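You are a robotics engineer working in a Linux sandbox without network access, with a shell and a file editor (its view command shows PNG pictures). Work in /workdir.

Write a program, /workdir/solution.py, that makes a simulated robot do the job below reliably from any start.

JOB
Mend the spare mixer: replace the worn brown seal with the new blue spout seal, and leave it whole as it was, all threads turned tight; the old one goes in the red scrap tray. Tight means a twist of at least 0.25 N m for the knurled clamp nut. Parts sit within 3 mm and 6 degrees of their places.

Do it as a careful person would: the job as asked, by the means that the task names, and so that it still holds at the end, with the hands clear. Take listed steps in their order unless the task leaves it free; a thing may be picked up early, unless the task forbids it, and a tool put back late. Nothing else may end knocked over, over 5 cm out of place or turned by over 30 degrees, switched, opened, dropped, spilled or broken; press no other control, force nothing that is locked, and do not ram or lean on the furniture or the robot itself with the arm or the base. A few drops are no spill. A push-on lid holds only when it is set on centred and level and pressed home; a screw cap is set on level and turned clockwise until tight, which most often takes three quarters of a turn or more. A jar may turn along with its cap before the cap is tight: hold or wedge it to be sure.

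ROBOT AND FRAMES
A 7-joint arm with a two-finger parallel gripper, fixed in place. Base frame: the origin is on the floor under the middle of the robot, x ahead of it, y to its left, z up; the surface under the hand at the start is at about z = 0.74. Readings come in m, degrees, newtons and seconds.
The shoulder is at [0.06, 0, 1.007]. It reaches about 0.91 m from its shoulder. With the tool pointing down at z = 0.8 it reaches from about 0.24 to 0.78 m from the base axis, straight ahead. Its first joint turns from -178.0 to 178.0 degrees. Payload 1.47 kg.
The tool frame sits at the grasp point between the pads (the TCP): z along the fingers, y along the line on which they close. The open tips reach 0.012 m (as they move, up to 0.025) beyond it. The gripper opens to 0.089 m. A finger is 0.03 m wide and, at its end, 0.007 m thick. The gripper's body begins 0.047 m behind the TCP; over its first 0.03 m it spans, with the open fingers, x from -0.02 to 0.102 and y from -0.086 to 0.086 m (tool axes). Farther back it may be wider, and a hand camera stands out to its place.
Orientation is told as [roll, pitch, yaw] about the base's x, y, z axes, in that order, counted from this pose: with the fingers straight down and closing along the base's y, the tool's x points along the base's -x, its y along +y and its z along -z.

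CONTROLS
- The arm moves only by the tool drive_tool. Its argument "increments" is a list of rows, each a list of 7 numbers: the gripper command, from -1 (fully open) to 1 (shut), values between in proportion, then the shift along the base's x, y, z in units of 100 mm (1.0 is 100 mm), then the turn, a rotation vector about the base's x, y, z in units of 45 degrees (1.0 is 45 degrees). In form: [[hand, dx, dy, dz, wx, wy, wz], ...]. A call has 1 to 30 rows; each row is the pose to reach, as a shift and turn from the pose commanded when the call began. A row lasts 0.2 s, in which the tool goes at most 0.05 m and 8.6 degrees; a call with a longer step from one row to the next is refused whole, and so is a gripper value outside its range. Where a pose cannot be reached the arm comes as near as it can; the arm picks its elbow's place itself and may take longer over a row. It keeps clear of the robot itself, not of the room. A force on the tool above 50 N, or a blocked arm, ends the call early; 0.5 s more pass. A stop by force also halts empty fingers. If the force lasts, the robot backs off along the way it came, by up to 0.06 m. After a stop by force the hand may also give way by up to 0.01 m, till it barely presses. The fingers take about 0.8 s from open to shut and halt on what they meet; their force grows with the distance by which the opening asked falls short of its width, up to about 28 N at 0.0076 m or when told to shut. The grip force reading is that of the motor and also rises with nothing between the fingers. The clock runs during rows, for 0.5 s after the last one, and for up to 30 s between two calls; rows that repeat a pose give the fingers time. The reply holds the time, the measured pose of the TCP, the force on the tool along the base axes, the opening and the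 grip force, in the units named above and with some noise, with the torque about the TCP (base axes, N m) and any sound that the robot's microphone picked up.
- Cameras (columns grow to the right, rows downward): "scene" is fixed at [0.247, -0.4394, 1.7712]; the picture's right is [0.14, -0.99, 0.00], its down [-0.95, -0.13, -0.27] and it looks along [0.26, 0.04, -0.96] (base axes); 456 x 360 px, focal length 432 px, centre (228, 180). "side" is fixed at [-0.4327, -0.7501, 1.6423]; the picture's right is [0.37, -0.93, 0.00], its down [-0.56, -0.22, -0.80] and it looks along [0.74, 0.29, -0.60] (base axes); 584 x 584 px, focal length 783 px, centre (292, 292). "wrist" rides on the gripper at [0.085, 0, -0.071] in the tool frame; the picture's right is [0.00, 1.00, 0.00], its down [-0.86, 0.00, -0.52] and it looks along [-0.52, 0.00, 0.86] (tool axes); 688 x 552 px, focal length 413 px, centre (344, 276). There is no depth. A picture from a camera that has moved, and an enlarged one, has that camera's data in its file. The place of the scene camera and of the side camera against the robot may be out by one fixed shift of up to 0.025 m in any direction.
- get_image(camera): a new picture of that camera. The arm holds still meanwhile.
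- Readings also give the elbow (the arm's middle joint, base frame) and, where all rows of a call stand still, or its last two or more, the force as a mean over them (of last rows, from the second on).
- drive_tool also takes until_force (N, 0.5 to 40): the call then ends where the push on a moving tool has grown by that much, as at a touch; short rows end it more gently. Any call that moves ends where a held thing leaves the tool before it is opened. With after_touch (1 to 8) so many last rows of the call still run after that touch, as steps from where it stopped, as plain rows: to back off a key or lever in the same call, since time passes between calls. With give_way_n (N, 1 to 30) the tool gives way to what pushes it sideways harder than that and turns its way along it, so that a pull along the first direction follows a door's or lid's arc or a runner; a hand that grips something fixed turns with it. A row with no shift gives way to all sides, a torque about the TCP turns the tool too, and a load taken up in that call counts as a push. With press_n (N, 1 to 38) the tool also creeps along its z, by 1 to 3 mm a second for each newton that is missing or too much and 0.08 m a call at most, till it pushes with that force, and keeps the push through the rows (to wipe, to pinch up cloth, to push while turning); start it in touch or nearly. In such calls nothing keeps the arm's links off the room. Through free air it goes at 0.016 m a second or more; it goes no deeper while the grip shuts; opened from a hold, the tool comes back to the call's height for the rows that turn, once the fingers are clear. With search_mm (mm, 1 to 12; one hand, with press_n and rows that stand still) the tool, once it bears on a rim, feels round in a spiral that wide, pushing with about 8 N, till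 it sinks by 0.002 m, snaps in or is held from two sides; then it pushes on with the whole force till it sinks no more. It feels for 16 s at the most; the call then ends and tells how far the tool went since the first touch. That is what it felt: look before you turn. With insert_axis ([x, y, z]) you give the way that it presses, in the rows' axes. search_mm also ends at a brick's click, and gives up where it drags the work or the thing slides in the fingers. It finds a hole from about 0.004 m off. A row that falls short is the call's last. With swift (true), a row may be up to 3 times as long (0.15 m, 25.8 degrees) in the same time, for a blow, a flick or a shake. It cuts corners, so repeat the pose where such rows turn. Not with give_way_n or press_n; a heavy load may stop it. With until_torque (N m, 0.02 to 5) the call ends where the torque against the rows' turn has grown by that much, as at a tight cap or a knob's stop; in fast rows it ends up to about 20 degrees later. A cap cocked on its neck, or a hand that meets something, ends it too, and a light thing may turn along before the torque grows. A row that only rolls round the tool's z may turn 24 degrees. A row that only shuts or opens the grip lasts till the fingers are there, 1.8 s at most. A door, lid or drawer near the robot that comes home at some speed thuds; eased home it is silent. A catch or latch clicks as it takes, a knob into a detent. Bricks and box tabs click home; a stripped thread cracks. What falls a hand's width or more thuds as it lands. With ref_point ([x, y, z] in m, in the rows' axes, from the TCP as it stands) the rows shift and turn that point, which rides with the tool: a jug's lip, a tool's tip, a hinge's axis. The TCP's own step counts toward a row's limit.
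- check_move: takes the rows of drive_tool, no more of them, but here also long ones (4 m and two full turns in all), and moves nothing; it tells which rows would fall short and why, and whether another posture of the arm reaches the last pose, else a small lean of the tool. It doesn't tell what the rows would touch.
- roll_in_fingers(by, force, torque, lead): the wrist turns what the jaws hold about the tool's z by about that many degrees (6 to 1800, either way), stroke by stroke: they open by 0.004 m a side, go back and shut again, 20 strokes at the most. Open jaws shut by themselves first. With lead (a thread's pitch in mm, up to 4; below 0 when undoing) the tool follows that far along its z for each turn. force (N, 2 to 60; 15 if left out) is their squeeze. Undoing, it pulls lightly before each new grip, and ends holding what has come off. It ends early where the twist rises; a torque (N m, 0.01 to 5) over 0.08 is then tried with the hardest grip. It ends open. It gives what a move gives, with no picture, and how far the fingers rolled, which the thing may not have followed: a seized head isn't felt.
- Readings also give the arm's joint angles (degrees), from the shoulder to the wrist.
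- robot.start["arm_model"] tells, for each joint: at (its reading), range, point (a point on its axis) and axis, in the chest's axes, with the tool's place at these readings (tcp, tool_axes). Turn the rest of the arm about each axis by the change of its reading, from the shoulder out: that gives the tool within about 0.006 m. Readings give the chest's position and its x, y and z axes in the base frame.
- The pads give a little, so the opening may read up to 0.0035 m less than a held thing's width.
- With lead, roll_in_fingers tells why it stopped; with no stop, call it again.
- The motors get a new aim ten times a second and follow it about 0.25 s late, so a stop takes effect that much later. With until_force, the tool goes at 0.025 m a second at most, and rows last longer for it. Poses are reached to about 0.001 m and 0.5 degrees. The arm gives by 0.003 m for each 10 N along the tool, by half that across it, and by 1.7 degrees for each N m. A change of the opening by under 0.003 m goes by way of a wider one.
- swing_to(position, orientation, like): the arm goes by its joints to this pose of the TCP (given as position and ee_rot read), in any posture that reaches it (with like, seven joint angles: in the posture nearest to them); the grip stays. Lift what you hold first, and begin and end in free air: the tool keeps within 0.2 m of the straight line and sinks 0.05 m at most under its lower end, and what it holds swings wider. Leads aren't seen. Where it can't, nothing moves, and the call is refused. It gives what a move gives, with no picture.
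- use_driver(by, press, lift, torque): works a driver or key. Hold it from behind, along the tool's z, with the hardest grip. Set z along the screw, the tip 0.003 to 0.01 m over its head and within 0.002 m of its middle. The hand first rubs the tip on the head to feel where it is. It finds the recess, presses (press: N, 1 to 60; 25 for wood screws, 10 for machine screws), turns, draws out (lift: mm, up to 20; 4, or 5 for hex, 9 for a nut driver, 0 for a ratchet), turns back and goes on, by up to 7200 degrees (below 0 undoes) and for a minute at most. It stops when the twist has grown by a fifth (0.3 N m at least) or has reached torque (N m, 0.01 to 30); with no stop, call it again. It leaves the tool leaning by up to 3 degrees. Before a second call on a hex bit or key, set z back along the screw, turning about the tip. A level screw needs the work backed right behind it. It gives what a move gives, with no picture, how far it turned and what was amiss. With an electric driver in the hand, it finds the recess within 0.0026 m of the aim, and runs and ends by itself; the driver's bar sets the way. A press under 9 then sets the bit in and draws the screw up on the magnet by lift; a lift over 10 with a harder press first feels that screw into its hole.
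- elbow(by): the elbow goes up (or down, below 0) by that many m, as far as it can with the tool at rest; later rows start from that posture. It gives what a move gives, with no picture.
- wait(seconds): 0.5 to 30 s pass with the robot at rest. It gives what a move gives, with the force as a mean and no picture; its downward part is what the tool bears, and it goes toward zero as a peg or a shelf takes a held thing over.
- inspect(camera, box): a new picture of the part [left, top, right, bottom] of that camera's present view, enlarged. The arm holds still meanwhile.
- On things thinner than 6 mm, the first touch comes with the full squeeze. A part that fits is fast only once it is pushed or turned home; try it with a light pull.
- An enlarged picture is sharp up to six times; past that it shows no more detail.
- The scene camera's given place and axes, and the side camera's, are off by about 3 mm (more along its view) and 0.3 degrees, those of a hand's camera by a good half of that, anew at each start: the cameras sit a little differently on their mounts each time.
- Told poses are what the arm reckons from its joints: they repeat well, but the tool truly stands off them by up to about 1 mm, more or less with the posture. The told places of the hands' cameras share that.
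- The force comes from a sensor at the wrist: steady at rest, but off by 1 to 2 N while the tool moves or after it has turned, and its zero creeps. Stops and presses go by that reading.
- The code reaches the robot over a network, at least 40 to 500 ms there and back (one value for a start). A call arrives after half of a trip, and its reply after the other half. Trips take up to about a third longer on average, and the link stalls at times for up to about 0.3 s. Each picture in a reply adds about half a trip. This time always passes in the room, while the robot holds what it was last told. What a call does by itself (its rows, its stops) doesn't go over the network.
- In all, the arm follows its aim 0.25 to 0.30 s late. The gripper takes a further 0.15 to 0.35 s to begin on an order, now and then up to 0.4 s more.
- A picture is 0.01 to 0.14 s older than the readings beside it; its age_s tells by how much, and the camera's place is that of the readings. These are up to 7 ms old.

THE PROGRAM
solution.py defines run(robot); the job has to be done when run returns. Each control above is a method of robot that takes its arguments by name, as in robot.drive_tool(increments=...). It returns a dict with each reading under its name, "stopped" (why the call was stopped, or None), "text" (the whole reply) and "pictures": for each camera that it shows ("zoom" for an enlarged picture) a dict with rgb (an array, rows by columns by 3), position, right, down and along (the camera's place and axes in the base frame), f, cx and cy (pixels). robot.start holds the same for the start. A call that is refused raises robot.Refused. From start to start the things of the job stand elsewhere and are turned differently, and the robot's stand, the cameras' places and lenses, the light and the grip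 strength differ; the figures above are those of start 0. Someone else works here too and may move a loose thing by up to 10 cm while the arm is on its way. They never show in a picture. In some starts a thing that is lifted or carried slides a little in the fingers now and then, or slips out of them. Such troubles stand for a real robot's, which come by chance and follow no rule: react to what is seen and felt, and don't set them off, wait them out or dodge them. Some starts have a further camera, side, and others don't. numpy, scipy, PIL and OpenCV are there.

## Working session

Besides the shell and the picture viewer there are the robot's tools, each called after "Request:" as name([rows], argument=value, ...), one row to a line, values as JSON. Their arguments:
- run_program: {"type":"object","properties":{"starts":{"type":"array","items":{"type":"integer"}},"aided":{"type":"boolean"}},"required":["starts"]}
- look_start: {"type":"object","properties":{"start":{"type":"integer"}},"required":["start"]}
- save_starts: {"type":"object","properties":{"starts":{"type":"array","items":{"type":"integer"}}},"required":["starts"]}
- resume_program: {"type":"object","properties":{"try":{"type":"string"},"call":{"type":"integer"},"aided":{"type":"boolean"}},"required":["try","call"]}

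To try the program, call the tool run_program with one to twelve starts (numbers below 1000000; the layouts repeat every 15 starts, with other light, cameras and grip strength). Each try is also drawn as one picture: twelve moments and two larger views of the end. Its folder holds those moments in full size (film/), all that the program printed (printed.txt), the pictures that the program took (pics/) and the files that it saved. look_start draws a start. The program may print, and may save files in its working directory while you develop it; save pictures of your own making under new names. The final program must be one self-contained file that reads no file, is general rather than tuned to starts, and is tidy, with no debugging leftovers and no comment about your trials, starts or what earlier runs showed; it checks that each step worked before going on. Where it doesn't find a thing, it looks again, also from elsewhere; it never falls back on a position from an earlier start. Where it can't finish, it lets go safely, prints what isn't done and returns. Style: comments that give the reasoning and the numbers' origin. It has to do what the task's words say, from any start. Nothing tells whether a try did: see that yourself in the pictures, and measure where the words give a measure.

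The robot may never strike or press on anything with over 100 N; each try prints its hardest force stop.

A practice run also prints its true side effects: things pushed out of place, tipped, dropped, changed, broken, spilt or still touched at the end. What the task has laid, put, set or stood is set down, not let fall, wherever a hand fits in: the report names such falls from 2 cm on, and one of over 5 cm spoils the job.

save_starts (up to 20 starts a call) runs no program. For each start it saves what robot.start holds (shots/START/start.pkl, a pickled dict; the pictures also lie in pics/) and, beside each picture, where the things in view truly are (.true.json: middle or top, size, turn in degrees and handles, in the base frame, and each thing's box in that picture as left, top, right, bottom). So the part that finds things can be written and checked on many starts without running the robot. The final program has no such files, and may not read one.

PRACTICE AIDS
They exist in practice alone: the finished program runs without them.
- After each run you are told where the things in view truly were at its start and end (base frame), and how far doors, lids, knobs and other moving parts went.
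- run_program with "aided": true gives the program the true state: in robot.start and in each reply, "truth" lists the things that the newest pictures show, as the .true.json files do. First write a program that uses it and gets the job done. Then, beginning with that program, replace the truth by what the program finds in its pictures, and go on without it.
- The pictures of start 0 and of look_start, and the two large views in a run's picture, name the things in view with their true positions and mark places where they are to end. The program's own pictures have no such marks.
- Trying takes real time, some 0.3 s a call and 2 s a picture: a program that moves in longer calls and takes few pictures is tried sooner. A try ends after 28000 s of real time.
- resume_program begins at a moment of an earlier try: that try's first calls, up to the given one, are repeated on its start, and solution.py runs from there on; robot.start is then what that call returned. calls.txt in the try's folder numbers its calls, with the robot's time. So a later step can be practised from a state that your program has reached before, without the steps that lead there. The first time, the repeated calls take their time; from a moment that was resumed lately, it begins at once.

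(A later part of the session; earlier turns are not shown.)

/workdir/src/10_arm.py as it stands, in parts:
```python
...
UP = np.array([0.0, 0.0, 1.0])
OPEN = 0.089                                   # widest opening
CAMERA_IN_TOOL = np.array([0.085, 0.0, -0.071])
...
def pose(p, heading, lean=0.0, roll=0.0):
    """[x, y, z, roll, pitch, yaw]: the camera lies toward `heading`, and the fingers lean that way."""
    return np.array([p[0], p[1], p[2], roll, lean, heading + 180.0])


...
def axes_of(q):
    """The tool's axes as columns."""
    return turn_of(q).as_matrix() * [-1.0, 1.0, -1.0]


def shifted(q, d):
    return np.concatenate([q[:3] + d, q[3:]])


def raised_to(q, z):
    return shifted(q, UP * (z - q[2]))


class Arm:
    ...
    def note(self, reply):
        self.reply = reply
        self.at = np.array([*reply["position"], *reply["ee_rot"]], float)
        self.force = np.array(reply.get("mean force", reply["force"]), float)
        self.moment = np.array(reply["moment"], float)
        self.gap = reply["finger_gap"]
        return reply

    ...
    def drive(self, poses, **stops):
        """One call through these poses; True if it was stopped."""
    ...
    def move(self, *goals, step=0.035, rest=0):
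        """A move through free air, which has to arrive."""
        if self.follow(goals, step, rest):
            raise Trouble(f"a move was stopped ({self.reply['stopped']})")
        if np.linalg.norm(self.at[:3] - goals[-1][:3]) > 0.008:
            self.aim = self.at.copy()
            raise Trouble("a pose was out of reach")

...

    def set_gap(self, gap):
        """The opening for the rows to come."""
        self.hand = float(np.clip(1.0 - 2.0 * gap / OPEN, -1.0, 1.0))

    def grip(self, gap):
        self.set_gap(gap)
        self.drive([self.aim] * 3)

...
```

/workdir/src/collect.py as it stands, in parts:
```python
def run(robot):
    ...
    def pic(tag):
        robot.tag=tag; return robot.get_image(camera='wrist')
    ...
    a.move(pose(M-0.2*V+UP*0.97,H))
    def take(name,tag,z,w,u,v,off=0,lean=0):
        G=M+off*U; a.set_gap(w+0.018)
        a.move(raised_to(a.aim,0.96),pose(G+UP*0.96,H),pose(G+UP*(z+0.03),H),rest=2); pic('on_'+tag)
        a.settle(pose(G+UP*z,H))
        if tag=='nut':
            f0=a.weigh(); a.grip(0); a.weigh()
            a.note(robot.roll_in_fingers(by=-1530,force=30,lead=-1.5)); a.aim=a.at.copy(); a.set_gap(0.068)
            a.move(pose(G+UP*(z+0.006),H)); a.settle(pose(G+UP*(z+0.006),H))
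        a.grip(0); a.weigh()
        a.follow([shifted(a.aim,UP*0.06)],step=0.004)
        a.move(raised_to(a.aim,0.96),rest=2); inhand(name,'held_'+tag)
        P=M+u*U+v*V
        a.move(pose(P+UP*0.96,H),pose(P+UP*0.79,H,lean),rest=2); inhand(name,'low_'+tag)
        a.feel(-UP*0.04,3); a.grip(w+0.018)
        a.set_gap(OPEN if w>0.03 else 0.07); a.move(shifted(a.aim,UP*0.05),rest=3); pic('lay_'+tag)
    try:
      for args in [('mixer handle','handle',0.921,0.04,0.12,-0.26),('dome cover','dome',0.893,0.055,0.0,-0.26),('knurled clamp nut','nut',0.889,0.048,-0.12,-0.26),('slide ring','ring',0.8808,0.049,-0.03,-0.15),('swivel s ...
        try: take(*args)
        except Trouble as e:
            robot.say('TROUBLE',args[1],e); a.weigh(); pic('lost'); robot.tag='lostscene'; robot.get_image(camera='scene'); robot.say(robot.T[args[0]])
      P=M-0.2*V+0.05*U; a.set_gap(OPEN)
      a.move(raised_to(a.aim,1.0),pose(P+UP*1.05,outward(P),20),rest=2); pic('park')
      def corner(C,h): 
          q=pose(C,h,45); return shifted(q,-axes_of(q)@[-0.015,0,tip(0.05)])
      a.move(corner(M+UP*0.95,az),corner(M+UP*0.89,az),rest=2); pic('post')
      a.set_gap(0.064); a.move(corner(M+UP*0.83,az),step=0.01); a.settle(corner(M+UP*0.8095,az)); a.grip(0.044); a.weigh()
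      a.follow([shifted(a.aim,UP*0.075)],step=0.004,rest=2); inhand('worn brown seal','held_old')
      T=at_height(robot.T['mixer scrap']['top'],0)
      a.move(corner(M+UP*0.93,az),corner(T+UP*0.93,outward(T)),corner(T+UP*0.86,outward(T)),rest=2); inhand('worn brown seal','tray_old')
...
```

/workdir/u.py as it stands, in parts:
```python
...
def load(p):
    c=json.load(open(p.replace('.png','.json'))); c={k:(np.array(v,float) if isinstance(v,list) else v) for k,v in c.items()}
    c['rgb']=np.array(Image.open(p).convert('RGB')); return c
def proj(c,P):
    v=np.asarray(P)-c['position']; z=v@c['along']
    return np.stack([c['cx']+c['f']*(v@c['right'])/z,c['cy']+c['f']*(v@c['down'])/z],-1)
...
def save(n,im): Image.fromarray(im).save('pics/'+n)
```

```bash
cd /workdir; rm -rf runs/012_*; python3 - <<'E'
s=open('src/10_arm.py').read()
s=s.replace('''    def set_gap(self''','''    def spin(self, by, step, **stops):
        """Turn about the upright tool's own axis, anticlockwise from above; True if stopped."""
        n = int(np.ceil(abs(by) / step))
        poses = [self.aim + [0, 0, 0, 0, 0, by * (i + 1) / n] for i in range(n)]
        return any(self.drive(poses[i:i + 30], **stops) for i in range(0, n, 30))

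    def set_gap(self''')
open('src/10_arm.py','w').write(s)
s=open('src/collect.py').read()
s=s.replace('''            a.note(robot.roll_in_fingers(by=-1530,force=30,lead=-1.5)); a.aim=a.at.copy(); a.set_gap(0.068)
''','''            a.spin(45,10); 
            for k in range(6):
                a.grip(0.058); a.spin(-270,23); a.move(pose(G+UP*(z+0.0011*(k+0.5)),H-225)); a.grip(0); a.spin(270 if k<5 else 180,15)
            a.grip(0.06)
''')
open('src/collect.py','w').write(s)
E
cat src/10_arm.py src/dev.py src/collect.py > solution.py; cat > inh.sh <<'E'
for d in "$@"; do echo $d; grep -E "INHAND|TROUBLE|REFUSED|name|thud" $d/log.txt | sed 's/    INHAND //; s/ gap 0.0/ g/; s/ tilt /t/' | tr -s ' ' | tr '\n' ';' | cut -c1-1500; done
E
```

```text
(no output)
```

Request:
run_program(starts=[0,1,6], aided=true)

```text
start 0: the program ran to its end; ended at 292 s after 177 calls; force stops 0; side effects: mixer seal is still touched; picture: runs/013_start0/film.png
truly, at the start (base frame, m): blue spout seal middle [0.691, -0.237, 0.759], turned -161.0 degrees; swivel spout middle [0.474, -0.474, 0.847], turned -45.0 degrees; slide ring middle [0.523, -0.425, 0.86], turned -45.0 degrees; knurled clamp nut middle [0.523, -0.424, 0.874], turned -45.0 degrees; dome cover middle [0.523, -0.424, 0.88], turned -45.0 degrees; mixer handle middle [0.5, -0.448, 0.911], turned -45.0 degrees; worn brown seal middle [0.523, -0.424, 0.813], turned -45.0 degrees; mixer scrap top [0.403, -0.679, 0.744], turned -135.0 degrees
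truly, at the end (base frame, m): blue spout seal middle [0.523, -0.424, 0.921], turned 177.0 degrees; swivel spout middle [0.276, -0.446, 0.764], turned -45.0 degrees; slide ring middle [0.438, -0.298, 0.742], turned -45.0 degrees; mixer cartridge middle [0.523, -0.424, 0.876], turned -45.0 degrees; knurled clamp nut middle [0.425, -0.155, 0.751], turned 79.0 degrees; dome cover middle [0.34, -0.241, 0.752], turned -45.0 degrees; mixer handle middle [0.231, -0.349, 0.757], turned -45.0 degrees; worn brown seal middle [0.404, -0.679, 0.747], turned -65.0 degrees; mixer scrap top [0.403, -0.679, 0.744], turned -135.0 degrees; mixer parts board middle [0.763, -0.299, 0.762], turned -161.0 degrees; red scrap tray middle [0.403, -0.679, 0.751], turned -135.0 degrees; mixer leaflet middle [0.792, -0.677, 0.873], turned -129.0 degrees

start 1: the program ran to its end; ended at 281 s after 163 calls; force stops 0; side effects: mixer seal is still touched; picture: runs/013_start1/film.png
truly, at the start (base frame, m): blue spout seal middle [0.154, 0.779, 0.759], turned -16.0 degrees; swivel spout middle [0.297, 0.58, 0.847], turned 45.0 degrees; slide ring middle [0.248, 0.629, 0.86], turned 45.0 degrees; dome cover middle [0.247, 0.629, 0.88], turned 45.0 degrees; mixer handle middle [0.271, 0.606, 0.911], turned 45.0 degrees; worn brown seal middle [0.248, 0.629, 0.813], turned 45.0 degrees; mixer scrap top [0.502, 0.509, 0.744], turned -45.0 degrees; filter housing middle [0.559, 0.325, 0.805], turned -45.0 degrees
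truly, at the end (base frame, m): blue spout seal middle [0.248, 0.629, 0.922], turned -26.0 degrees; swivel spout middle [0.268, 0.381, 0.764], turned 45.0 degrees; slide ring middle [0.121, 0.543, 0.742], turned 45.0 degrees; mixer cartridge middle [0.248, 0.629, 0.876], turned 45.0 degrees; knurled clamp nut middle [-0.022, 0.53, 0.751], turned 169.0 degrees; dome cover middle [0.063, 0.446, 0.752], turned 45.0 degrees; mixer handle middle [0.172, 0.339, 0.757], turned 46.0 degrees; worn brown seal middle [0.503, 0.509, 0.747], turned 20.0 degrees; mixer scrap top [0.502, 0.51, 0.744], turned -45.0 degrees; mixer parts board middle [0.13, 0.871, 0.762], turned -16.0 degrees; red scrap tray middle [0.502, 0.51, 0.751], turned -45.0 degrees; mixer leaflet middle [0.569, 0.833, 0.873], turned -44.0 degrees

start 6: the program ran to its end; ended at 308 s after 162 calls; force stops 0; side effects: mixer seal is still touched; picture: runs/013_start6/film.png
truly, at the start (base frame, m): blue spout seal middle [0.604, 0.617, 0.759], turned -88.0 degrees; swivel spout middle [0.57, 0.35, 0.847], turned 0.0 degrees; slide ring middle [0.57, 0.42, 0.86], turned 0.0 degrees; knurled clamp nut middle [0.57, 0.42, 0.874], turned 0.0 degrees; dome cover middle [0.57, 0.42, 0.88], turned 0.0 degrees; mixer handle middle [0.57, 0.387, 0.911], turned 0.0 degrees; worn brown seal middle [0.57, 0.42, 0.813], turned 0.0 degrees; mixer scrap top [0.609, 0.275, 0.744], turned -140.0 degrees
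truly, at the end (base frame, m): blue spout seal middle [0.57, 0.42, 0.921], turned -97.0 degrees; swivel spout middle [0.411, 0.231, 0.764], turned 0.0 degrees; slide ring middle [0.42, 0.451, 0.742], turned 1.0 degrees; mixer cartridge middle [0.57, 0.42, 0.876], turned 0.0 degrees; knurled clamp nut middle [0.31, 0.541, 0.751], turned 124.0 degrees; dome cover middle [0.31, 0.42, 0.752], turned 0.0 degrees; mixer handle middle [0.31, 0.268, 0.757], turned 0.0 degrees; worn brown seal middle [0.609, 0.275, 0.747], turned -12.0 degrees; mixer scrap top [0.609, 0.275, 0.744], turned -140.0 degrees; red scrap tray middle [0.609, 0.275, 0.751], turned -140.0 degrees; mixer parts board middle [0.684, 0.668, 0.762], turned -88.0 degrees; mixer leaflet middle [0.949, 0.382, 0.873], turned -84.0 degrees
```

```bash
cd /workdir; sh inh.sh $(ls -d runs/* | tail -3)
```

```text
runs/013_start0
held_handle [-33. 0.2 9.7]t0 g4;low_handle [-33.5 0.9 10. ]t0 g4;held_dome [ 0.3 0.3 12.7]t0 g549;low_dome [-0.4 0.2 13.4]t0 g549;held_nut [-0.2 0.3 14.8]t0 g473;low_nut [ 0.6 0.3 15. ]t0 g473;held_ring [-0.9 0.4 21. ]t2 g489;low_ring [-0.4 0. 21.2]t2 g489;held_spout [-22.6 0.2 8.9]t2 g208;low_spout [-22.5 0.5 9.4]t11 g208;held_old [-11.8 -0.5 20.8]t0 g497;tray_old [-11.6 -0.2 20.5]t0 g497;low_new [-9.8 -0.6 18.5]t0 g491;held_new [-10.4 -0.2 18.3]t0 g491;
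runs/013_start1
held_handle [-35.7 0. 27. ]t17 g4;low_handle [-35.5 0.2 27.3]t17 g4;held_dome [-0. 0.1 13. ]t0 g547;low_dome [ 0.3 0.7 13.1]t0 g547;held_nut [-0.8 0.4 15.2]t1 g472;low_nut [-0.5 0.4 14.8]t0 g472;held_ring [-1.5 0.9 19.8]t2 g49;low_ring [-1.8 0.5 19.9]t2 g49;held_spout [-22.2 0.7 8. ]t2 g209;low_spout [-22.3 0.8 8.8]t11 g209;held_old [-11.6 0.5 20.8]t1 g493;tray_old [-11.9 0.6 20.7]t1 g493;low_new [-10. 0.9 18. ]t0 g49;held_new [-9.7 0.8 17.9]t0 g49;
runs/013_start6
held_handle [-32.7 -0.2 9.7]t0 g399;low_handle [-32.6 0.7 10. ]t0 g399;held_dome [ 0.2 -0.2 13.3]t0 g549;low_dome [ 0.1 0.3 12.7]t0 g549;held_nut [-0.1 0.1 15.8]t0 g471;low_nut [ 0.3 0.1 15.5]t0 g471;held_ring [ 0.3 0.1 21.1]t2 g489;low_ring [-0.1 0.3 20.6]t2 g489;held_spout [-21.7 0.2 9. ]t2 g207;low_spout [-21.7 -0.1 8.8]t11 g207;held_old [-11.8 -0.4 19.9]t1 g492;tray_old [-11.7 -0.5 20. ]t1 g492;low_new [-11. -0.2 19.4]t0 g495;held_new [-11. 0.2 19. ]t0 g495;
```

Request:
run_program(starts=[3,4,5,7,8,9,10,11,12], aided=true)

```text
start 3: the program ran to its end; ended at 302 s after 171 calls; force stops 0; side effects: mixer seal is still touched; picture: runs/014_start3/film.png
truly, at the start (base frame, m): blue spout seal middle [0.345, 0.595, 0.759], turned -11.0 degrees; swivel spout middle [0.509, 0.438, 0.847], turned 45.0 degrees; slide ring middle [0.46, 0.488, 0.86], turned 45.0 degrees; knurled clamp nut middle [0.46, 0.488, 0.874], turned 45.0 degrees; dome cover middle [0.46, 0.488, 0.88], turned 45.0 degrees; mixer handle middle [0.483, 0.465, 0.911], turned 45.0 degrees; worn brown seal middle [0.46, 0.488, 0.813], turned 45.0 degrees; mixer scrap top [0.714, 0.368, 0.744], turned -45.0 degrees
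truly, at the end (base frame, m): blue spout seal middle [0.46, 0.487, 0.922], turned -25.0 degrees; swivel spout middle [0.482, 0.242, 0.764], turned 45.0 degrees; slide ring middle [0.333, 0.403, 0.742], turned 45.0 degrees; mixer cartridge middle [0.46, 0.488, 0.876], turned 45.0 degrees; knurled clamp nut middle [0.191, 0.389, 0.751], turned 169.0 degrees; dome cover middle [0.276, 0.305, 0.752], turned 45.0 degrees; mixer handle middle [0.385, 0.196, 0.757], turned 45.0 degrees; worn brown seal middle [0.713, 0.368, 0.747], turned 24.0 degrees; mixer scrap top [0.715, 0.368, 0.744], turned -45.0 degrees; mixer parts board middle [0.315, 0.685, 0.762], turned -11.0 degrees; red scrap tray middle [0.715, 0.368, 0.751], turned -45.0 degrees; mixer leaflet middle [0.7, 0.71, 0.873], turned -42.0 degrees

start 4: the program ran to its end; ended at 330 s after 174 calls; force stops 0; side effects: mixer seal is still touched; picture: runs/014_start4/film.png
truly, at the start (base frame, m): blue spout seal middle [0.176, 0.66, 0.759], turned -12.0 degrees; swivel spout middle [0.368, 0.509, 0.847], turned 45.0 degrees; slide ring middle [0.319, 0.558, 0.86], turned 45.0 degrees; dome cover middle [0.318, 0.559, 0.88], turned 45.0 degrees; mixer handle middle [0.342, 0.535, 0.911], turned 45.0 degrees; worn brown seal middle [0.318, 0.559, 0.813], turned 45.0 degrees; mixer scrap top [0.573, 0.438, 0.744], turned -45.0 degrees
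truly, at the end (base frame, m): blue spout seal middle [0.318, 0.56, 0.922], turned -26.0 degrees; swivel spout middle [0.341, 0.312, 0.764], turned 45.0 degrees; slide ring middle [0.192, 0.474, 0.742], turned 46.0 degrees; mixer cartridge middle [0.318, 0.559, 0.876], turned 45.0 degrees; knurled clamp nut middle [0.049, 0.461, 0.751], turned 168.0 degrees; dome cover middle [0.135, 0.375, 0.752], turned 45.0 degrees; mixer handle middle [0.243, 0.267, 0.757], turned 45.0 degrees; worn brown seal middle [0.573, 0.439, 0.747], turned 21.0 degrees; mixer scrap top [0.572, 0.439, 0.744], turned -45.0 degrees; mixer parts board middle [0.146, 0.75, 0.762], turned -12.0 degrees; red scrap tray middle [0.572, 0.439, 0.751], turned -45.0 degrees; mixer leaflet middle [0.623, 0.73, 0.873], turned -30.0 degrees

start 5: the program ran to its end; ended at 342 s after 188 calls; force stops 0; side effects: mixer cartridge on the floor; mixer seal is still touched; picture: runs/014_start5/film.png
truly, at the start (base frame, m): blue spout seal middle [0.641, -0.25, 0.759], turned -163.0 degrees; swivel spout middle [0.509, -0.509, 0.847], turned -45.0 degrees; slide ring middle [0.558, -0.46, 0.86], turned -45.0 degrees; knurled clamp nut middle [0.559, -0.46, 0.874], turned -45.0 degrees; dome cover middle [0.559, -0.46, 0.88], turned -45.0 degrees; mixer handle middle [0.535, -0.483, 0.911], turned -45.0 degrees; worn brown seal middle [0.558, -0.46, 0.813], turned -45.0 degrees; mixer scrap top [0.455, -0.605, 0.744], turned 169.0 degrees
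truly, at the end (base frame, m): blue spout seal middle [0.558, -0.461, 0.921], turned 177.0 degrees; swivel spout middle [0.31, -0.483, 0.764], turned -45.0 degrees; slide ring middle [0.473, -0.335, 0.742], turned -44.0 degrees; knurled clamp nut middle [0.611, -0.394, 0.757], turned 166.0 degrees; dome cover middle [0.376, -0.276, 0.752], turned -45.0 degrees; mixer handle middle [0.268, -0.384, 0.757], turned -45.0 degrees; worn brown seal middle [0.558, -0.46, 0.813], turned -47.0 degrees; mixer scrap top [0.456, -0.606, 0.744], turned 169.0 degrees; red scrap tray middle [0.456, -0.606, 0.751], turned 169.0 degrees; mixer parts board middle [0.71, -0.314, 0.762], turned -163.0 degrees; mixer leaflet middle [0.898, -0.636, 0.873], turned -134.0 degrees

start 7: the program ran to its end; ended at 300 s after 189 calls; force stops 0; side effects: mixer seal is still touched; picture: runs/014_start7/film.png
truly, at the start (base frame, m): blue spout seal middle [0.218, 0.591, 0.759], turned -13.0 degrees; swivel spout middle [0.439, 0.509, 0.847], turned 45.0 degrees; slide ring middle [0.389, 0.558, 0.86], turned 45.0 degrees; dome cover middle [0.389, 0.559, 0.88], turned 45.0 degrees; mixer handle middle [0.412, 0.535, 0.911], turned 45.0 degrees; worn brown seal middle [0.389, 0.559, 0.813], turned 45.0 degrees; mixer scrap top [0.518, 0.463, 0.744], turned 74.0 degrees
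truly, at the end (base frame, m): blue spout seal middle [0.388, 0.558, 0.921], turned -28.0 degrees; swivel spout middle [0.411, 0.312, 0.764], turned 45.0 degrees; slide ring middle [0.263, 0.473, 0.742], turned 45.0 degrees; mixer cartridge middle [0.389, 0.559, 0.876], turned 45.0 degrees; knurled clamp nut middle [0.12, 0.46, 0.751], turned 169.0 degrees; dome cover middle [0.205, 0.375, 0.752], turned 45.0 degrees; mixer handle middle [0.314, 0.267, 0.757], turned 45.0 degrees; worn brown seal middle [0.517, 0.462, 0.747], turned 32.0 degrees; mixer scrap top [0.518, 0.463, 0.744], turned 74.0 degrees; red scrap tray middle [0.518, 0.463, 0.751], turned 74.0 degrees; mixer parts board middle [0.189, 0.681, 0.762], turned -13.0 degrees; mixer leaflet middle [0.567, 0.838, 0.873], turned -27.0 degrees

start 8: the program ran to its end; ended at 352 s after 179 calls; force stops 0; side effects: mixer seal is still touched; picture: runs/014_start8/film.png
truly, at the start (base frame, m): blue spout seal middle [0.703, -0.092, 0.759], turned -109.0 degrees; swivel spout middle [0.58, -0.297, 0.847], turned -45.0 degrees; slide ring middle [0.629, -0.248, 0.86], turned -45.0 degrees; knurled clamp nut middle [0.629, -0.248, 0.874], turned -45.0 degrees; dome cover middle [0.629, -0.248, 0.88], turned -45.0 degrees; mixer handle middle [0.606, -0.271, 0.911], turned -45.0 degrees; worn brown seal middle [0.629, -0.248, 0.813], turned -45.0 degrees; mixer scrap top [0.509, -0.502, 0.744], turned -135.0 degrees
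truly, at the end (base frame, m): blue spout seal middle [0.63, -0.247, 0.923], turned -124.0 degrees; swivel spout middle [0.383, -0.269, 0.764], turned -45.0 degrees; slide ring middle [0.544, -0.121, 0.742], turned -45.0 degrees; mixer cartridge middle [0.629, -0.248, 0.876], turned -45.0 degrees; knurled clamp nut middle [0.53, 0.021, 0.751], turned 79.0 degrees; dome cover middle [0.445, -0.064, 0.752], turned -45.0 degrees; mixer handle middle [0.338, -0.172, 0.757], turned -45.0 degrees; worn brown seal middle [0.51, -0.502, 0.747], turned -69.0 degrees; mixer scrap top [0.509, -0.502, 0.744], turned -135.0 degrees; mixer parts board middle [0.796, -0.074, 0.762], turned -109.0 degrees; mixer leaflet middle [0.826, -0.5, 0.873], turned -139.0 degrees; red scrap tray middle [0.509, -0.502, 0.751], turned -135.0 degrees

start 9: the program ran to its end; ended at 305 s after 172 calls; force stops 0; side effects: mixer seal is still touched; picture: runs/014_start9/film.png
truly, at the start (base frame, m): blue spout seal middle [0.805, -0.108, 0.759], turned -145.0 degrees; swivel spout middle [0.58, -0.297, 0.847], turned -45.0 degrees; slide ring middle [0.629, -0.248, 0.86], turned -45.0 degrees; knurled clamp nut middle [0.629, -0.247, 0.874], turned -45.0 degrees; dome cover middle [0.629, -0.247, 0.88], turned -45.0 degrees; mixer handle middle [0.606, -0.271, 0.911], turned -45.0 degrees; worn brown seal middle [0.629, -0.248, 0.813], turned -45.0 degrees; mixer scrap top [0.552, -0.387, 0.744], turned 64.0 degrees
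truly, at the end (base frame, m): blue spout seal middle [0.628, -0.246, 0.921], turned -160.0 degrees; swivel spout middle [0.381, -0.268, 0.764], turned -45.0 degrees; slide ring middle [0.544, -0.12, 0.742], turned -48.0 degrees; mixer cartridge middle [0.629, -0.247, 0.876], turned -45.0 degrees; knurled clamp nut middle [0.53, 0.022, 0.751], turned 79.0 degrees; dome cover middle [0.445, -0.063, 0.752], turned -45.0 degrees; mixer handle middle [0.337, -0.172, 0.757], turned -45.0 degrees; worn brown seal middle [0.551, -0.387, 0.747], turned -60.0 degrees; mixer scrap top [0.552, -0.388, 0.744], turned 64.0 degrees; red scrap tray middle [0.552, -0.388, 0.751], turned 64.0 degrees; mixer parts board middle [0.891, -0.148, 0.762], turned -145.0 degrees; mixer leaflet middle [0.804, -0.567, 0.873], turned -121.0 degrees

start 10: the program ran to its end; ended at 302 s after 182 calls; force stops 0; side effects: mixer seal is still touched; picture: runs/014_start10/film.png
truly, at the start (base frame, m): blue spout seal middle [0.578, 0.425, 0.759], turned -114.0 degrees; swivel spout middle [0.62, 0.1, 0.847], turned 0.0 degrees; slide ring middle [0.62, 0.17, 0.86], turned 0.0 degrees; dome cover middle [0.62, 0.17, 0.88], turned 0.0 degrees; mixer handle middle [0.62, 0.137, 0.911], turned 0.0 degrees; worn brown seal middle [0.62, 0.17, 0.813], turned 0.0 degrees; mixer scrap top [0.696, 0.026, 0.744], turned -81.0 degrees
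truly, at the end (base frame, m): blue spout seal middle [0.619, 0.17, 0.92], turned -136.0 degrees; swivel spout middle [0.46, -0.02, 0.764], turned 0.0 degrees; slide ring middle [0.47, 0.199, 0.742], turned 1.0 degrees; mixer cartridge middle [0.62, 0.17, 0.876], turned 0.0 degrees; knurled clamp nut middle [0.36, 0.29, 0.751], turned 124.0 degrees; dome cover middle [0.359, 0.172, 0.752], turned -1.0 degrees; mixer handle middle [0.36, 0.018, 0.757], turned 0.0 degrees; worn brown seal middle [0.697, 0.025, 0.747], turned -14.0 degrees; mixer scrap top [0.697, 0.026, 0.744], turned -81.0 degrees; red scrap tray middle [0.697, 0.026, 0.751], turned -81.0 degrees; mixer parts board middle [0.672, 0.436, 0.762], turned -114.0 degrees; mixer leaflet middle [0.978, 0.263, 0.873], turned -85.0 degrees

start 11: the program ran to its end; ended at 284 s after 152 calls; force stops 0; side effects: mixer seal is still touched; picture: runs/014_start11/film.png
truly, at the start (base frame, m): blue spout seal middle [0.722, -0.099, 0.759], turned -116.0 degrees; swivel spout middle [0.65, -0.297, 0.847], turned -45.0 degrees; slide ring middle [0.7, -0.248, 0.86], turned -45.0 degrees; knurled clamp nut middle [0.7, -0.248, 0.874], turned -45.0 degrees; dome cover middle [0.7, -0.248, 0.88], turned -45.0 degrees; mixer handle middle [0.677, -0.271, 0.911], turned -45.0 degrees; worn brown seal middle [0.7, -0.248, 0.813], turned -45.0 degrees; mixer scrap top [0.596, -0.369, 0.744], turned 7.0 degrees; filter housing middle [0.396, -0.559, 0.805], turned -135.0 degrees; orange ceramic cartridge middle [0.329, -0.626, 0.788], turned -135.0 degrees
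truly, at the end (base frame, m): blue spout seal middle [0.702, -0.249, 0.919], turned -127.0 degrees; swivel spout middle [0.453, -0.269, 0.764], turned -45.0 degrees; slide ring middle [0.615, -0.121, 0.742], turned -45.0 degrees; mixer cartridge middle [0.7, -0.248, 0.876], turned -45.0 degrees; knurled clamp nut middle [0.601, 0.02, 0.751], turned 79.0 degrees; dome cover middle [0.517, -0.064, 0.752], turned -45.0 degrees; mixer handle middle [0.409, -0.172, 0.757], turned -45.0 degrees; worn brown seal middle [0.596, -0.368, 0.747], turned -59.0 degrees; mixer scrap top [0.596, -0.369, 0.744], turned 7.0 degrees; red scrap tray middle [0.596, -0.369, 0.751], turned 7.0 degrees; mixer parts board middle [0.817, -0.092, 0.762], turned -116.0 degrees; mixer leaflet middle [0.927, -0.395, 0.873], turned -130.0 degrees

start 12: the program ran to its end; ended at 299 s after 182 calls; force stops 0; side effects: mixer seal is still touched; picture: runs/014_start12/film.png
truly, at the start (base frame, m): blue spout seal middle [0.272, 0.616, 0.759], turned -12.0 degrees; swivel spout middle [0.439, 0.509, 0.847], turned 45.0 degrees; slide ring middle [0.389, 0.558, 0.86], turned 45.0 degrees; knurled clamp nut middle [0.389, 0.559, 0.874], turned 45.0 degrees; dome cover middle [0.389, 0.559, 0.88], turned 45.0 degrees; mixer handle middle [0.412, 0.535, 0.911], turned 45.0 degrees; worn brown seal middle [0.389, 0.559, 0.813], turned 45.0 degrees; mixer scrap top [0.479, 0.438, 0.744], turned -61.0 degrees; red scrap tray middle [0.479, 0.438, 0.751], turned -61.0 degrees; filter housing middle [0.7, 0.255, 0.805], turned -45.0 degrees
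truly, at the end (base frame, m): blue spout seal middle [0.39, 0.558, 0.921], turned -23.0 degrees; swivel spout middle [0.411, 0.312, 0.764], turned 45.0 degrees; slide ring middle [0.262, 0.474, 0.742], turned 46.0 degrees; mixer cartridge middle [0.389, 0.559, 0.876], turned 45.0 degrees; knurled clamp nut middle [0.12, 0.46, 0.751], turned 169.0 degrees; dome cover middle [0.205, 0.375, 0.752], turned 45.0 degrees; mixer handle middle [0.313, 0.267, 0.757], turned 45.0 degrees; worn brown seal middle [0.479, 0.437, 0.747], turned 32.0 degrees; mixer scrap top [0.479, 0.438, 0.744], turned -61.0 degrees; red scrap tray middle [0.479, 0.438, 0.751], turned -61.0 degrees; mixer parts board middle [0.242, 0.706, 0.762], turned -12.0 degrees; mixer leaflet middle [0.604, 0.785, 0.873], turned -51.0 degrees
```

```bash
cd /workdir; sh inh.sh $(ls -d runs/* | tail -9) | sed 's/held_/h_/g; s/low_/l_/g; s/\.[0-9]\([] ]\)/\1/g'
```

```text
runs/014_start10
h_handle [-31 -0 9]t0 g4;l_handle [-31 -0 10]t0 g4;h_dome [ 1 0 23]t5 g547;l_dome [ 1 0. 22]t5 g547;h_nut [ 0 0 15]t0 g472;l_nut [-0 0 15]t0 g472;h_ring [-0 0 20]t2 g489;l_ring [-1. 0. 21.]t2 g489;h_spout [-22. -0 8. ]t1 g209;l_spout [-21 -0 7]t10 g209;h_old [-11 0 20]t1 g491;tray_old [-11 0 20]t1 g491;l_new [-10. 0. 18.]t3 g496;h_new [-8 0 17]t3 g496;
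runs/014_start11
h_handle [-32 -0 10]t0 g4;l_handle [-32 0 10]t0 g4;h_dome [-0 0 13]t0 g547;l_dome [-0 -0 13]t0 g547;h_nut [ 0. 0 15]t0 g472;l_nut [ 0 0 15]t0 g472;h_ring [-0 0 20]t2 g489;l_ring [-0 0 20]t2 g489;h_spout [-21 -0 7]t2 g209;l_spout [-21 -0. 8]t11 g209;h_old [-12 -0 20]t1 g496;tray_old [-13 -0 20]t0 g496;l_new [-10 0 20]t0 g491;h_new [-10 0 21]t0 g491;
runs/014_start12
h_handle [-34 -0. 10]t0 g399;l_handle [-33. 0 10]t0 g399;h_dome [-0 0 12]t1 g548;l_dome [-0 0 12]t1 g548;h_nut [-0 0 14]t0 g473;l_nut [-0. -0 14]t0 g473;h_ring [-0 0 21. ]t2 g487;l_ring [-0 -0 20]t2 g487;h_spout [-22 0 8]t2 g208;l_spout [-22 -0 8]t11 g208;h_old [-12. 1 19]t1 g491;tray_old [-12 0 19]t2 g491;l_new [-10 0 17]t0 g491;h_new [-10 0 18]t0 g491;
runs/014_start3
h_handle [-33 0 9]t0 g4;l_handle [-32 0 9]t0 g4;h_dome [ 0 -0. 14. ]t0 g547;l_dome [ 0 -0 13]t0 g547;h_nut [ 0 0 14]t0 g472;l_nut [ 0. 0 14]t0 g472;h_ring [-0 0 21]t2 g488;l_ring [ 0 0 21]t2 g488;h_spout [-21 0 9]t2 g209;l_spout [-21. 0 9]t11 g209;h_old [-12 0 19]t1 g491;tray_old [-11 -0 20. ]t0 g491;l_new [-10 0 18]t1 g488;h_new [-10 0 17]t1 g488;
runs/014_start4
h_handle [-33 0 10]t0 g402;l_handle [-33 0 9]t0 g402;h_dome [-0 0 12]t0 g55;l_dome [-0 0 12]t0 g55;h_nut [ 0 0 16. ]t0 g472;l_nut [ 0 0. 14]t0 g472;h_ring [-1. -0 20]t2 g488;l_ring [-0 -0 20]t2 g488;h_spout [-22 0 9]t2 g207;l_spout [-22 0 8]t10 g207;h_old [-11. -0 19]t10 g495;tray_old [-11. -0 19]t10 g495;l_new [-9 -0 17]t3 g495;h_new [-9. 0 18]t3 g495;
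runs/014_start5
h_handle [-33 -0 10]t0 g4;l_handle [-33 -0 10. ]t0 g4;h_dome [ 0. -0 13]t0 g548;l_dome [ 0 -0 13]t0 g548;h_nut [-0. -1 54]t1 g088;109 move<take t210 [0.5445,-0.4142,0.9603] [0.1,0.0,-135] F[1.9,0.6,3] M[-0.05,0.19,0.01] g0.0/22 J3=13 ['heard: thud','stopped in row 3: the held thing left the tool; the commanded pose is now the measured one']; TROUBLE nut a move was stopped (stopped in row 3: the held thing left the tool; the commanded pose is now the measured one);110 weigh t212 [0.5428,-0.4161,0.9577] [-0.3,-0.2,-135] F[0.31,-0.09,0.57] M[0.02,0.03,0] g0.0/23 J3=13 ['heard: thud']; {'name': 'knurled clamp nut', 'centre': [0.611, -0.394, 0.757], 'size': [0.048, 0.048, 0.023], 'yaw': 166.0, 'tilt': 164, 'foot_top_z': [0.737, 0.778]};h_ring [-0 0 20]t2 g488;l_ring [-0 0 21. ]t2 g488;h_spout [-22. -0 9]t2 g208;l_spout [-22 -0 9]t11 g208;h_old [-49 1 55]t0 g436;tray_old [ -94 -165 10]t0 g436;l_new [-10 0 18]t0 g492;h_new [-10 1 18]t0 g492;
runs/014_start7
h_handle [-33 -0 9]t0 g402;l_handle [-33 -0 9]t0 g402;h_dome [ 0 0 13. ]t0 g55;l_dome [-0 0 12]t0 g55;h_nut [ 0 -0 15. ]t0 g472;l_nut [ 0 0 15. ]t0 g472;h_ring [-2. -0 21. ]t2 g488;l_ring [-2 0 20]t2 g488;h_spout [-22 0. 9]t2 g207;l_spout [-22 0 8]t11 g207;h_old [-12 -0 20]t3 g491;tray_old [-12 0 19]t3 g491;l_new [-10 -0 17]t0 g495;h_new [-10 -0 18. ]t0 g495;
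runs/014_start8
h_handle [-32 0 10]t0 g4;l_handle [-32 0 10]t0 g4;h_dome [ 0 0 12]t0 g548;l_dome [ 0 -0 12]t0 g548;h_nut [-0 0 15]t0 g472;l_nut [ 0 0 15]t0 g472;h_ring [-0 -0 20]t2 g488;l_ring [ 0. 0 20]t2 g488;h_spout [-21 0 8]t2 g208;l_spout [-20 0 8]t11 g208;h_old [-12 -0 20]t0 g496;tray_old [-12 -0 19]t0 g496;l_new [-9 -0. 18]t1 g484;h_new [-9 -0 18. ]t1 g484;
runs/014_start9
h_handle [-33 -0 9]t0 g4;l_handle [-33 -0. 10]t0 g4;h_dome [-0 -0 14]t0 g547;l_dome [ 0 -0 13]t0 g547;h_nut [ 0 0 16]t0 g472;l_nut [ 0 0 15]t0 g472;h_ring [ 1. -0 20]t2 g49;l_ring [ 1. -0 20]t2 g49;h_spout [-21 -0 8]t2 g209;l_spout [-22 -0 9]t10 g209;h_old [-12 -0 20]t6 g497;tray_old [-12 0 20]t6 g497;l_new [-11. -0 18. ]t1 g497;h_new [-11 0 17]t1 g497;
```

```bash
cd /workdir; grep -E "^(10[2-8]) " runs/014_start5/log.txt | cut -c1-200; grep -B5 "INHAND held_old" runs/014_start5/log.txt | cut -c1-250; echo; grep -B5 "INHAND held_dome" runs/014_start10/log.txt | cut -c1-250; echo;  grep -B5 "INHAND held_handle" runs/013_start1/log.txt | cut -c1-250; echo; grep -E "spin" runs/014_start5/log.txt | cut -c1-160 | grep -v "g0.05"; cat >> u.py <<'E'
import pickle,glob
def lp(f):
    d=pickle.load(open(f,'rb')); p=d['pic']; p['rgb']=cv2.imdecode(p['rgb'],1)
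    for k in('position','right','down','along'): p[k]=np.array(p[k],float)
    d['file']=f; return d
def sheet(n,ims,cols,sc=1.0,labels=None):
    ims=[cv2.resize(m,None,fx=sc,fy=sc,interpolation=cv2.INTER_AREA if sc<1 else cv2.INTER_CUBIC) if sc!=1 else m.copy() for m in ims]
    h=max(m.shape[0] for m in ims); w=max(m.shape[1] for m in ims)
    W=np.zeros((h*((len(ims)+cols-1)//cols),w*cols,3),np.uint8)
    for i,m in enumerate(ims):
        if m.ndim==2: m=np.dstack([m]*3)
        m=np.ascontiguousarray(m)
        if labels: cv2.putText(m,labels[i],(3,12),0,0.4,(255,255,0))
        W[h*(i//cols):h*(i//cols)+m.shape[0],w*(i%cols):w*(i%cols)+m.shape[1]]=m
    save(n,W)
def show(n,files,cols,sc=1.0):
    sheet(n,[lp(f)['pic']['rgb'] for f in files],cols,sc,[f[5:-4] for f in files])
E
python3 - <<'E'
from u import *
fs=sorted(glob.glob('runs/014_start10/p*.pkl'))
show('a.png',[f for f in fs if not any(k in f for k in('low_','on_r','on_s','on_h'))][:25],5,0.5)
E
```

```text
102 settle<take t197.9 [0.5587,-0.4598,0.8954] [0.1,0.0,-135.1] F[0.4,-0.1,0.3] M[0.02,0.04,0.0] g0.0596/0.0 J3=9.5 
103 settle<take t198.9 [0.5588,-0.4598,0.8952] [0.1,0.0,-135.1] F[0.6,-0.2,0.2] M[0.03,0.07,0.01] g0.0596/0.0 J3=9.5 
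104 grip<take t201.3 [0.5588,-0.4598,0.8952] [0.1,0.0,-135.1] F[0.65,-0.24,0.46] M[0.04,0.1,0.01] g0.0472/27.4 J3=9.5 
105 weigh<take t202.9 [0.5588,-0.4598,0.8952] [0.1,0.0,-135.1] F[0.7,-0.22,0.45] M[0.04,0.09,0.0] g0.0472/28.1 J3=9.5 
106 take t207.0 [0.5588,-0.46,0.9554] [0.2,0.0,-135.1] F[0.3,-0.1,-1.0] M[0.02,0.05,-0.01] g0.0088/27.8 J3=9.4 
107 move<take t208.5 [0.5589,-0.4599,0.9596] [0.2,0.0,-135.1] F[0.26,-0.28,-1.12] M[0.06,0.05,-0.01] g0.0088/27.2 J3=9.4 
108 get_image held_nut
164 settle t297.7 [0.5548,-0.4565,0.836] [-0.3,44.9,137.2] F[-1.3,0.2,0.0] M[-0.01,-0.12,0.06] g0.064/0.0 J3=-7.8 
165 grip t300.0 [0.5549,-0.4564,0.836] [-0.3,44.9,137.2] F[-1.14,0.27,-0.04] M[0.01,-0.09,0.05] g0.0496/16.4 J3=-7.8 
166 weigh t301.7 [0.5548,-0.4564,0.836] [-0.3,44.9,137.2] F[-1.05,0.37,-0.07] M[-0.01,-0.11,0.06] g0.0496/15.9 J3=-7.8 
167  t305.4 [0.5555,-0.4563,0.8876] [-0.3,45.1,137.1] F[-1.8,-0.3,0.7] M[0.07,-0.12,0.12] g0.0436/0.0 J3=-2.8 ['stopped in row 15: the held thing left the tool; the commanded pose is now the measured one']
168 get_image held_old
    INHAND held_old [-49.8   1.3  55.7] tilt 0 gap 0.0436

44 grip<take t64.3 [0.6199,0.1695,0.8938] [0.0,0.0,-90.0] F[-0.3,0.12,1.08] M[-0.04,0.07,0.0] g0.0547/27.1 J3=14.2 
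45 weigh<take t65.8 [0.6199,0.1695,0.8938] [0.0,0.0,-90.0] F[-0.34,0.11,2.49] M[-0.03,0.04,0.0] g0.0547/27.8 J3=14.2 
46 take t69.6 [0.6198,0.1695,0.9532] [0.0,0.0,-90.0] F[0.1,0.1,-0.3] M[-0.01,0.02,-0.01] g0.0547/27.5 J3=14.8 ['heard: pop']
47 move<take t70.8 [0.6198,0.1692,0.9603] [0.0,0.0,-90.0] F[0.2,0.05,-0.28] M[0.0,0.03,0.0] g0.0547/27.8 J3=14.8 
48 get_image held_dome
    INHAND held_dome [ 1.8  0.2 23.3] tilt 5 gap 0.0547

18 grip<take t28.9 [0.2472,0.6293,0.9208] [0.1,0.0,-44.9] F[-0.09,-0.42,0.4] M[0.08,-0.07,0.01] g0.04/28.3 J3=13.6 
19 weigh<take t30.3 [0.2472,0.6293,0.9208] [0.1,0.0,-44.9] F[-0.17,-0.49,0.46] M[0.05,0.0,0.01] g0.04/27.6 J3=13.6 
20 take t34.2 [0.2473,0.6291,0.9804] [0.0,0.0,-45.0] F[-0.2,-0.8,-1.0] M[0.12,-0.02,0.01] g0.04/27.8 J3=14.0 ['heard: pop']
21 move<take t35.4 [0.2467,0.6292,0.96] [0.1,0.0,-45.0] F[0.01,-0.26,-0.93] M[0.03,0.0,0.0] g0.04/27.8 J3=14.2 
22 get_image held_handle
    INHAND held_handle [-35.7   0.   27. ] tilt 17 gap 0.04

66 spin<take t112.5 [0.5591,-0.4602,0.8889] [-0.1,0.0,-90.0] F[1.2,-0.2,0.0] M[-0.02,-0.11,0.03] g0.0472/25.4 J3=20.8 
71 spin<take t125.5 [0.5591,-0.459,0.8907] [0.0,0.0,-90.0] F[-1.2,5.2,3.4] M[0.13,0.44,-0.04] g0.0472/27.1 J3=22.0 
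76 spin<take t138.1 [0.5591,-0.4595,0.8919] [0.2,0.0,-90.0] F[1.2,2.3,1.3] M[0.02,0.29,-0.03] g0.0472/27.9 J3=21.2 
81 spin<take t150.8 [0.5591,-0.4588,0.8929] [0.2,0.1,-89.9] F[-1.3,3.6,2.3] M[-0.02,0.16,-0.01] g0.0472/27.6 J3=20.3 
86 spin<take t163.8 [0.5591,-0.4592,0.8943] [-0.1,0.1,-90.2] F[-0.8,3.3,1.9] M[-0.03,0.27,-0.02] g0.0472/27.6 J3=19.5 
91 spin<take t177.3 [0.5588,-0.4594,0.8953] [0.1,0.0,-90.0] F[1.6,0.8,2.3] M[0.03,0.26,-0.03] g0.0472/27.2 J3=17.0 
96 spin<take t189.2 [0.5589,-0.4594,0.8959] [-0.1,-0.1,-180.0] F[0.5,0.2,2.8] M[0.08,-0.02,-0.02] g0.0472/27.6 J3=2.2 
```

View /workdir/pics/a.png

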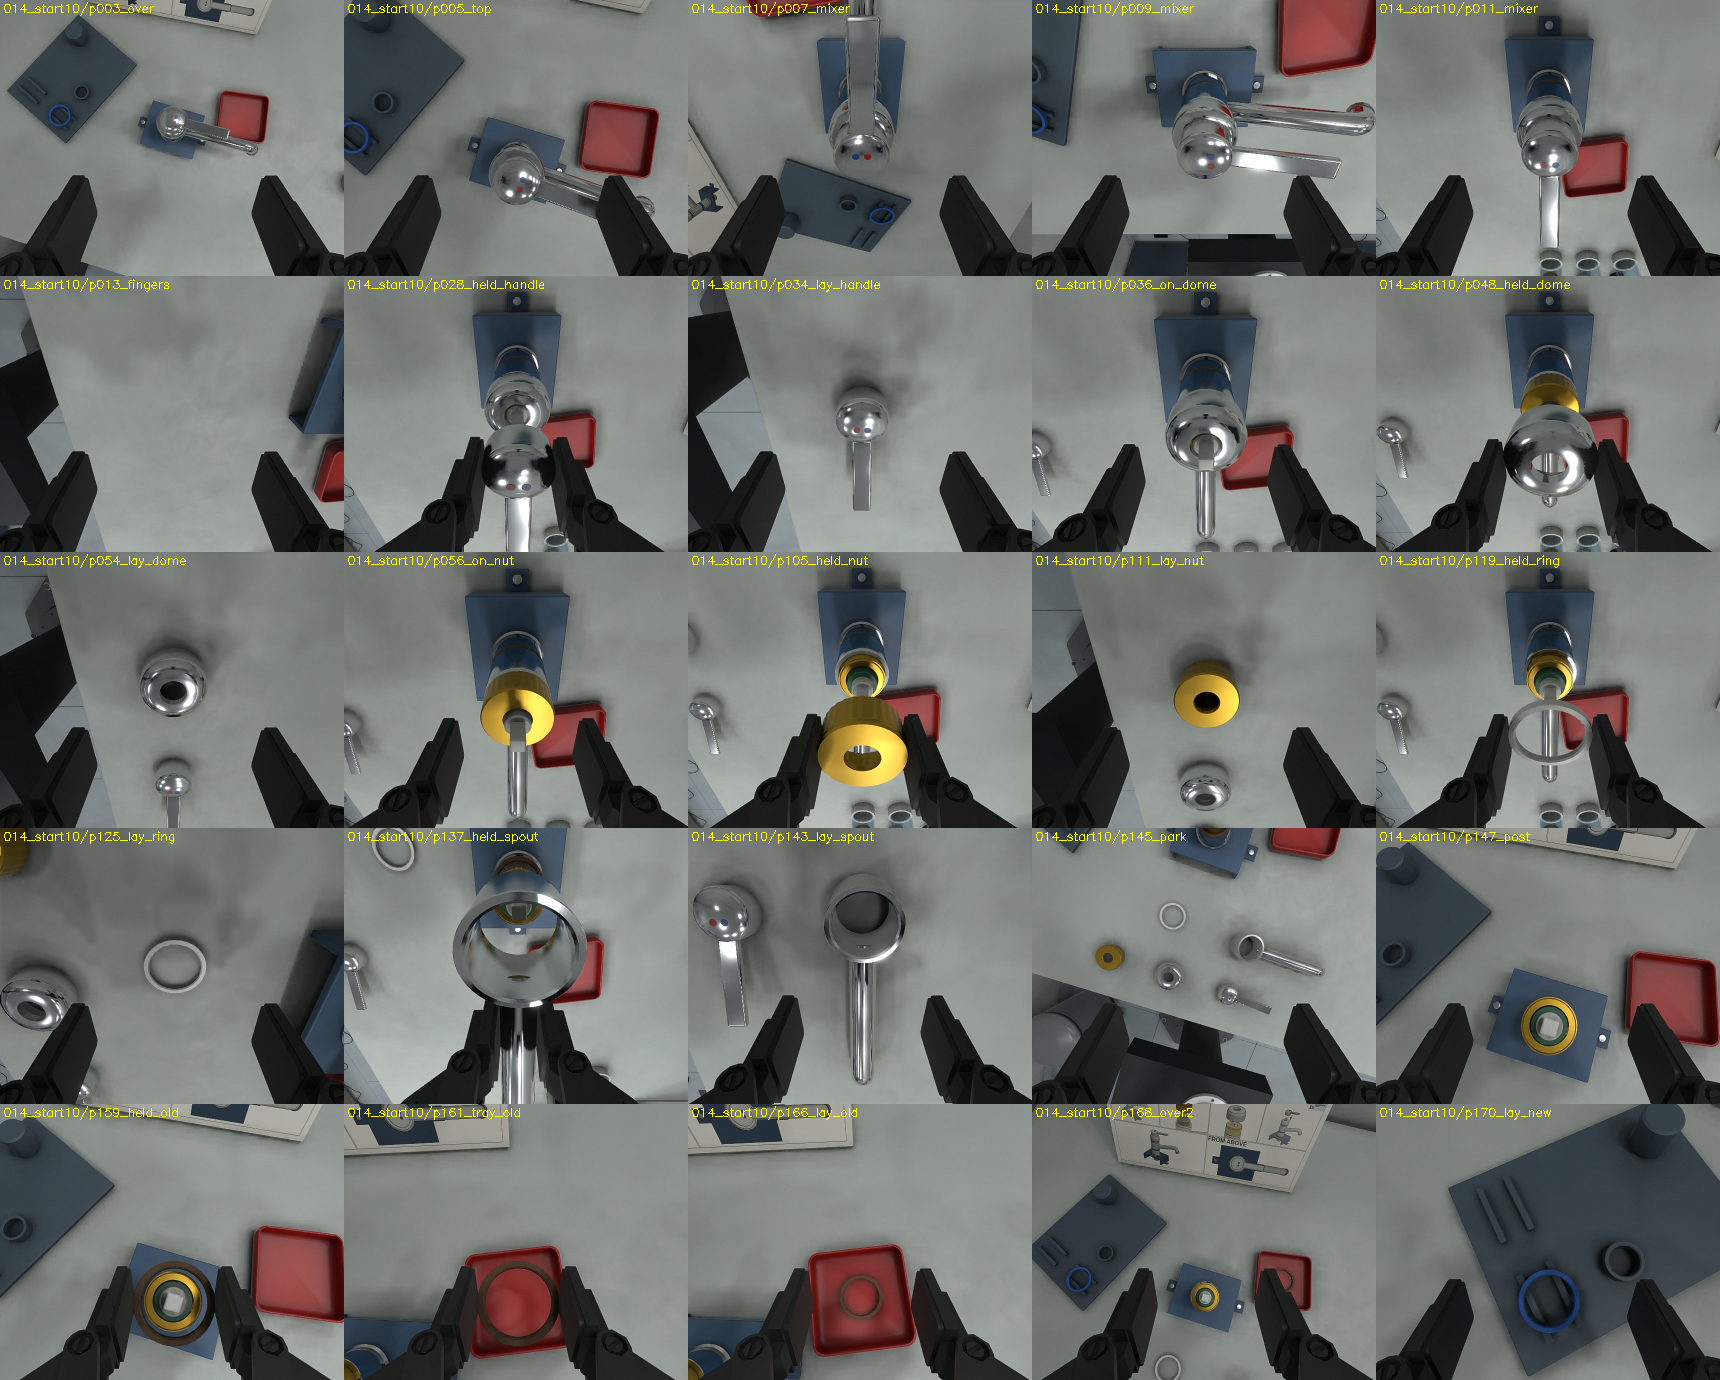

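```bash
cd /workdir; python3 - <<'E'
s=open('src/collect.py').read()
s=s.replace('''    def take(''','''    def campose(C,h,lean):
        q=pose(C,h,lean); return shifted(q,-axes_of(q)@CAMERA_IN_TOOL)
    def zoom(tag,P,half):
        k=pic('x')['pictures']['wrist']; v=np.array(P)-k['position']; z=v@k['along']
        u=k['cx']+k['f']*(v@k['right'])/z; w=k['cy']+k['f']*(v@k['down'])/z; h=k['f']*half/z
        robot.tag=tag; robot.inspect(camera='wrist',box=[int(u-h),int(w-h),int(u+h),int(w+h)])
    def study(tag,z):
        a.set_gap(OPEN)
        a.move(raised_to(a.aim,0.98),campose(M+UP*1.08,az,31),rest=2); zoom('ztop_'+tag,M+UP*z,0.035)
        a.move(pose(M+UP*1.0-0.1*U,H),campose(M-0.2*U+UP*z,H,-50),rest=2); zoom('zside_'+tag,M+UP*z,0.035)
        a.move(pose(M+UP*1.0-0.1*U,H))
    def take(''')
s=s.replace("G=M+off*U; a.set_gap(w+0.018)","study(tag,dict(handle=0.915,dome=0.89,nut=0.884,ring=0.872,spout=0.857)[tag]); G=M+off*U; a.set_gap(w+0.018)")
s=s.replace("      P=M-0.2*V+0.05*U;","      study('old',0.83); return\n      P=M-0.2*V+0.05*U;")
open('src/collect2.py','w').write(s)
E
cat src/10_arm.py src/dev.py src/collect2.py > solution.py
```

```text
(no output)
```

Request:
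run_program(starts=[13], aided=true)

```text
start 13: the program ran to its end; ended at 301 s after 170 calls; force stops 0; side effects: none; picture: runs/015_start13/film.png
truly, at the start (base frame, m): blue spout seal middle [0.591, 0.275, 0.759], turned -97.0 degrees; swivel spout middle [0.67, 0.0, 0.847], turned 0.0 degrees; slide ring middle [0.67, 0.07, 0.86], turned 0.0 degrees; dome cover middle [0.67, 0.07, 0.88], turned 0.0 degrees; mixer handle middle [0.67, 0.037, 0.911], turned 0.0 degrees; worn brown seal middle [0.67, 0.07, 0.813], turned 0.0 degrees; mixer scrap top [0.765, -0.195, 0.744], turned -90.0 degrees
truly, at the end (base frame, m): blue spout seal middle [0.591, 0.275, 0.759], turned -97.0 degrees; swivel spout middle [0.511, -0.12, 0.764], turned 0.0 degrees; slide ring middle [0.52, 0.099, 0.742], turned 0.0 degrees; mixer cartridge middle [0.67, 0.07, 0.876], turned 0.0 degrees; knurled clamp nut middle [0.41, 0.19, 0.751], turned 123.0 degrees; dome cover middle [0.41, 0.07, 0.752], turned 0.0 degrees; mixer handle middle [0.41, -0.083, 0.757], turned 0.0 degrees; worn brown seal middle [0.67, 0.07, 0.813], turned 0.0 degrees; mixer scrap top [0.765, -0.195, 0.744], turned -90.0 degrees; mixer parts board middle [0.679, 0.312, 0.762], turned -97.0 degrees; mixer leaflet middle [0.981, 0.034, 0.873], turned -95.0 degrees
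```

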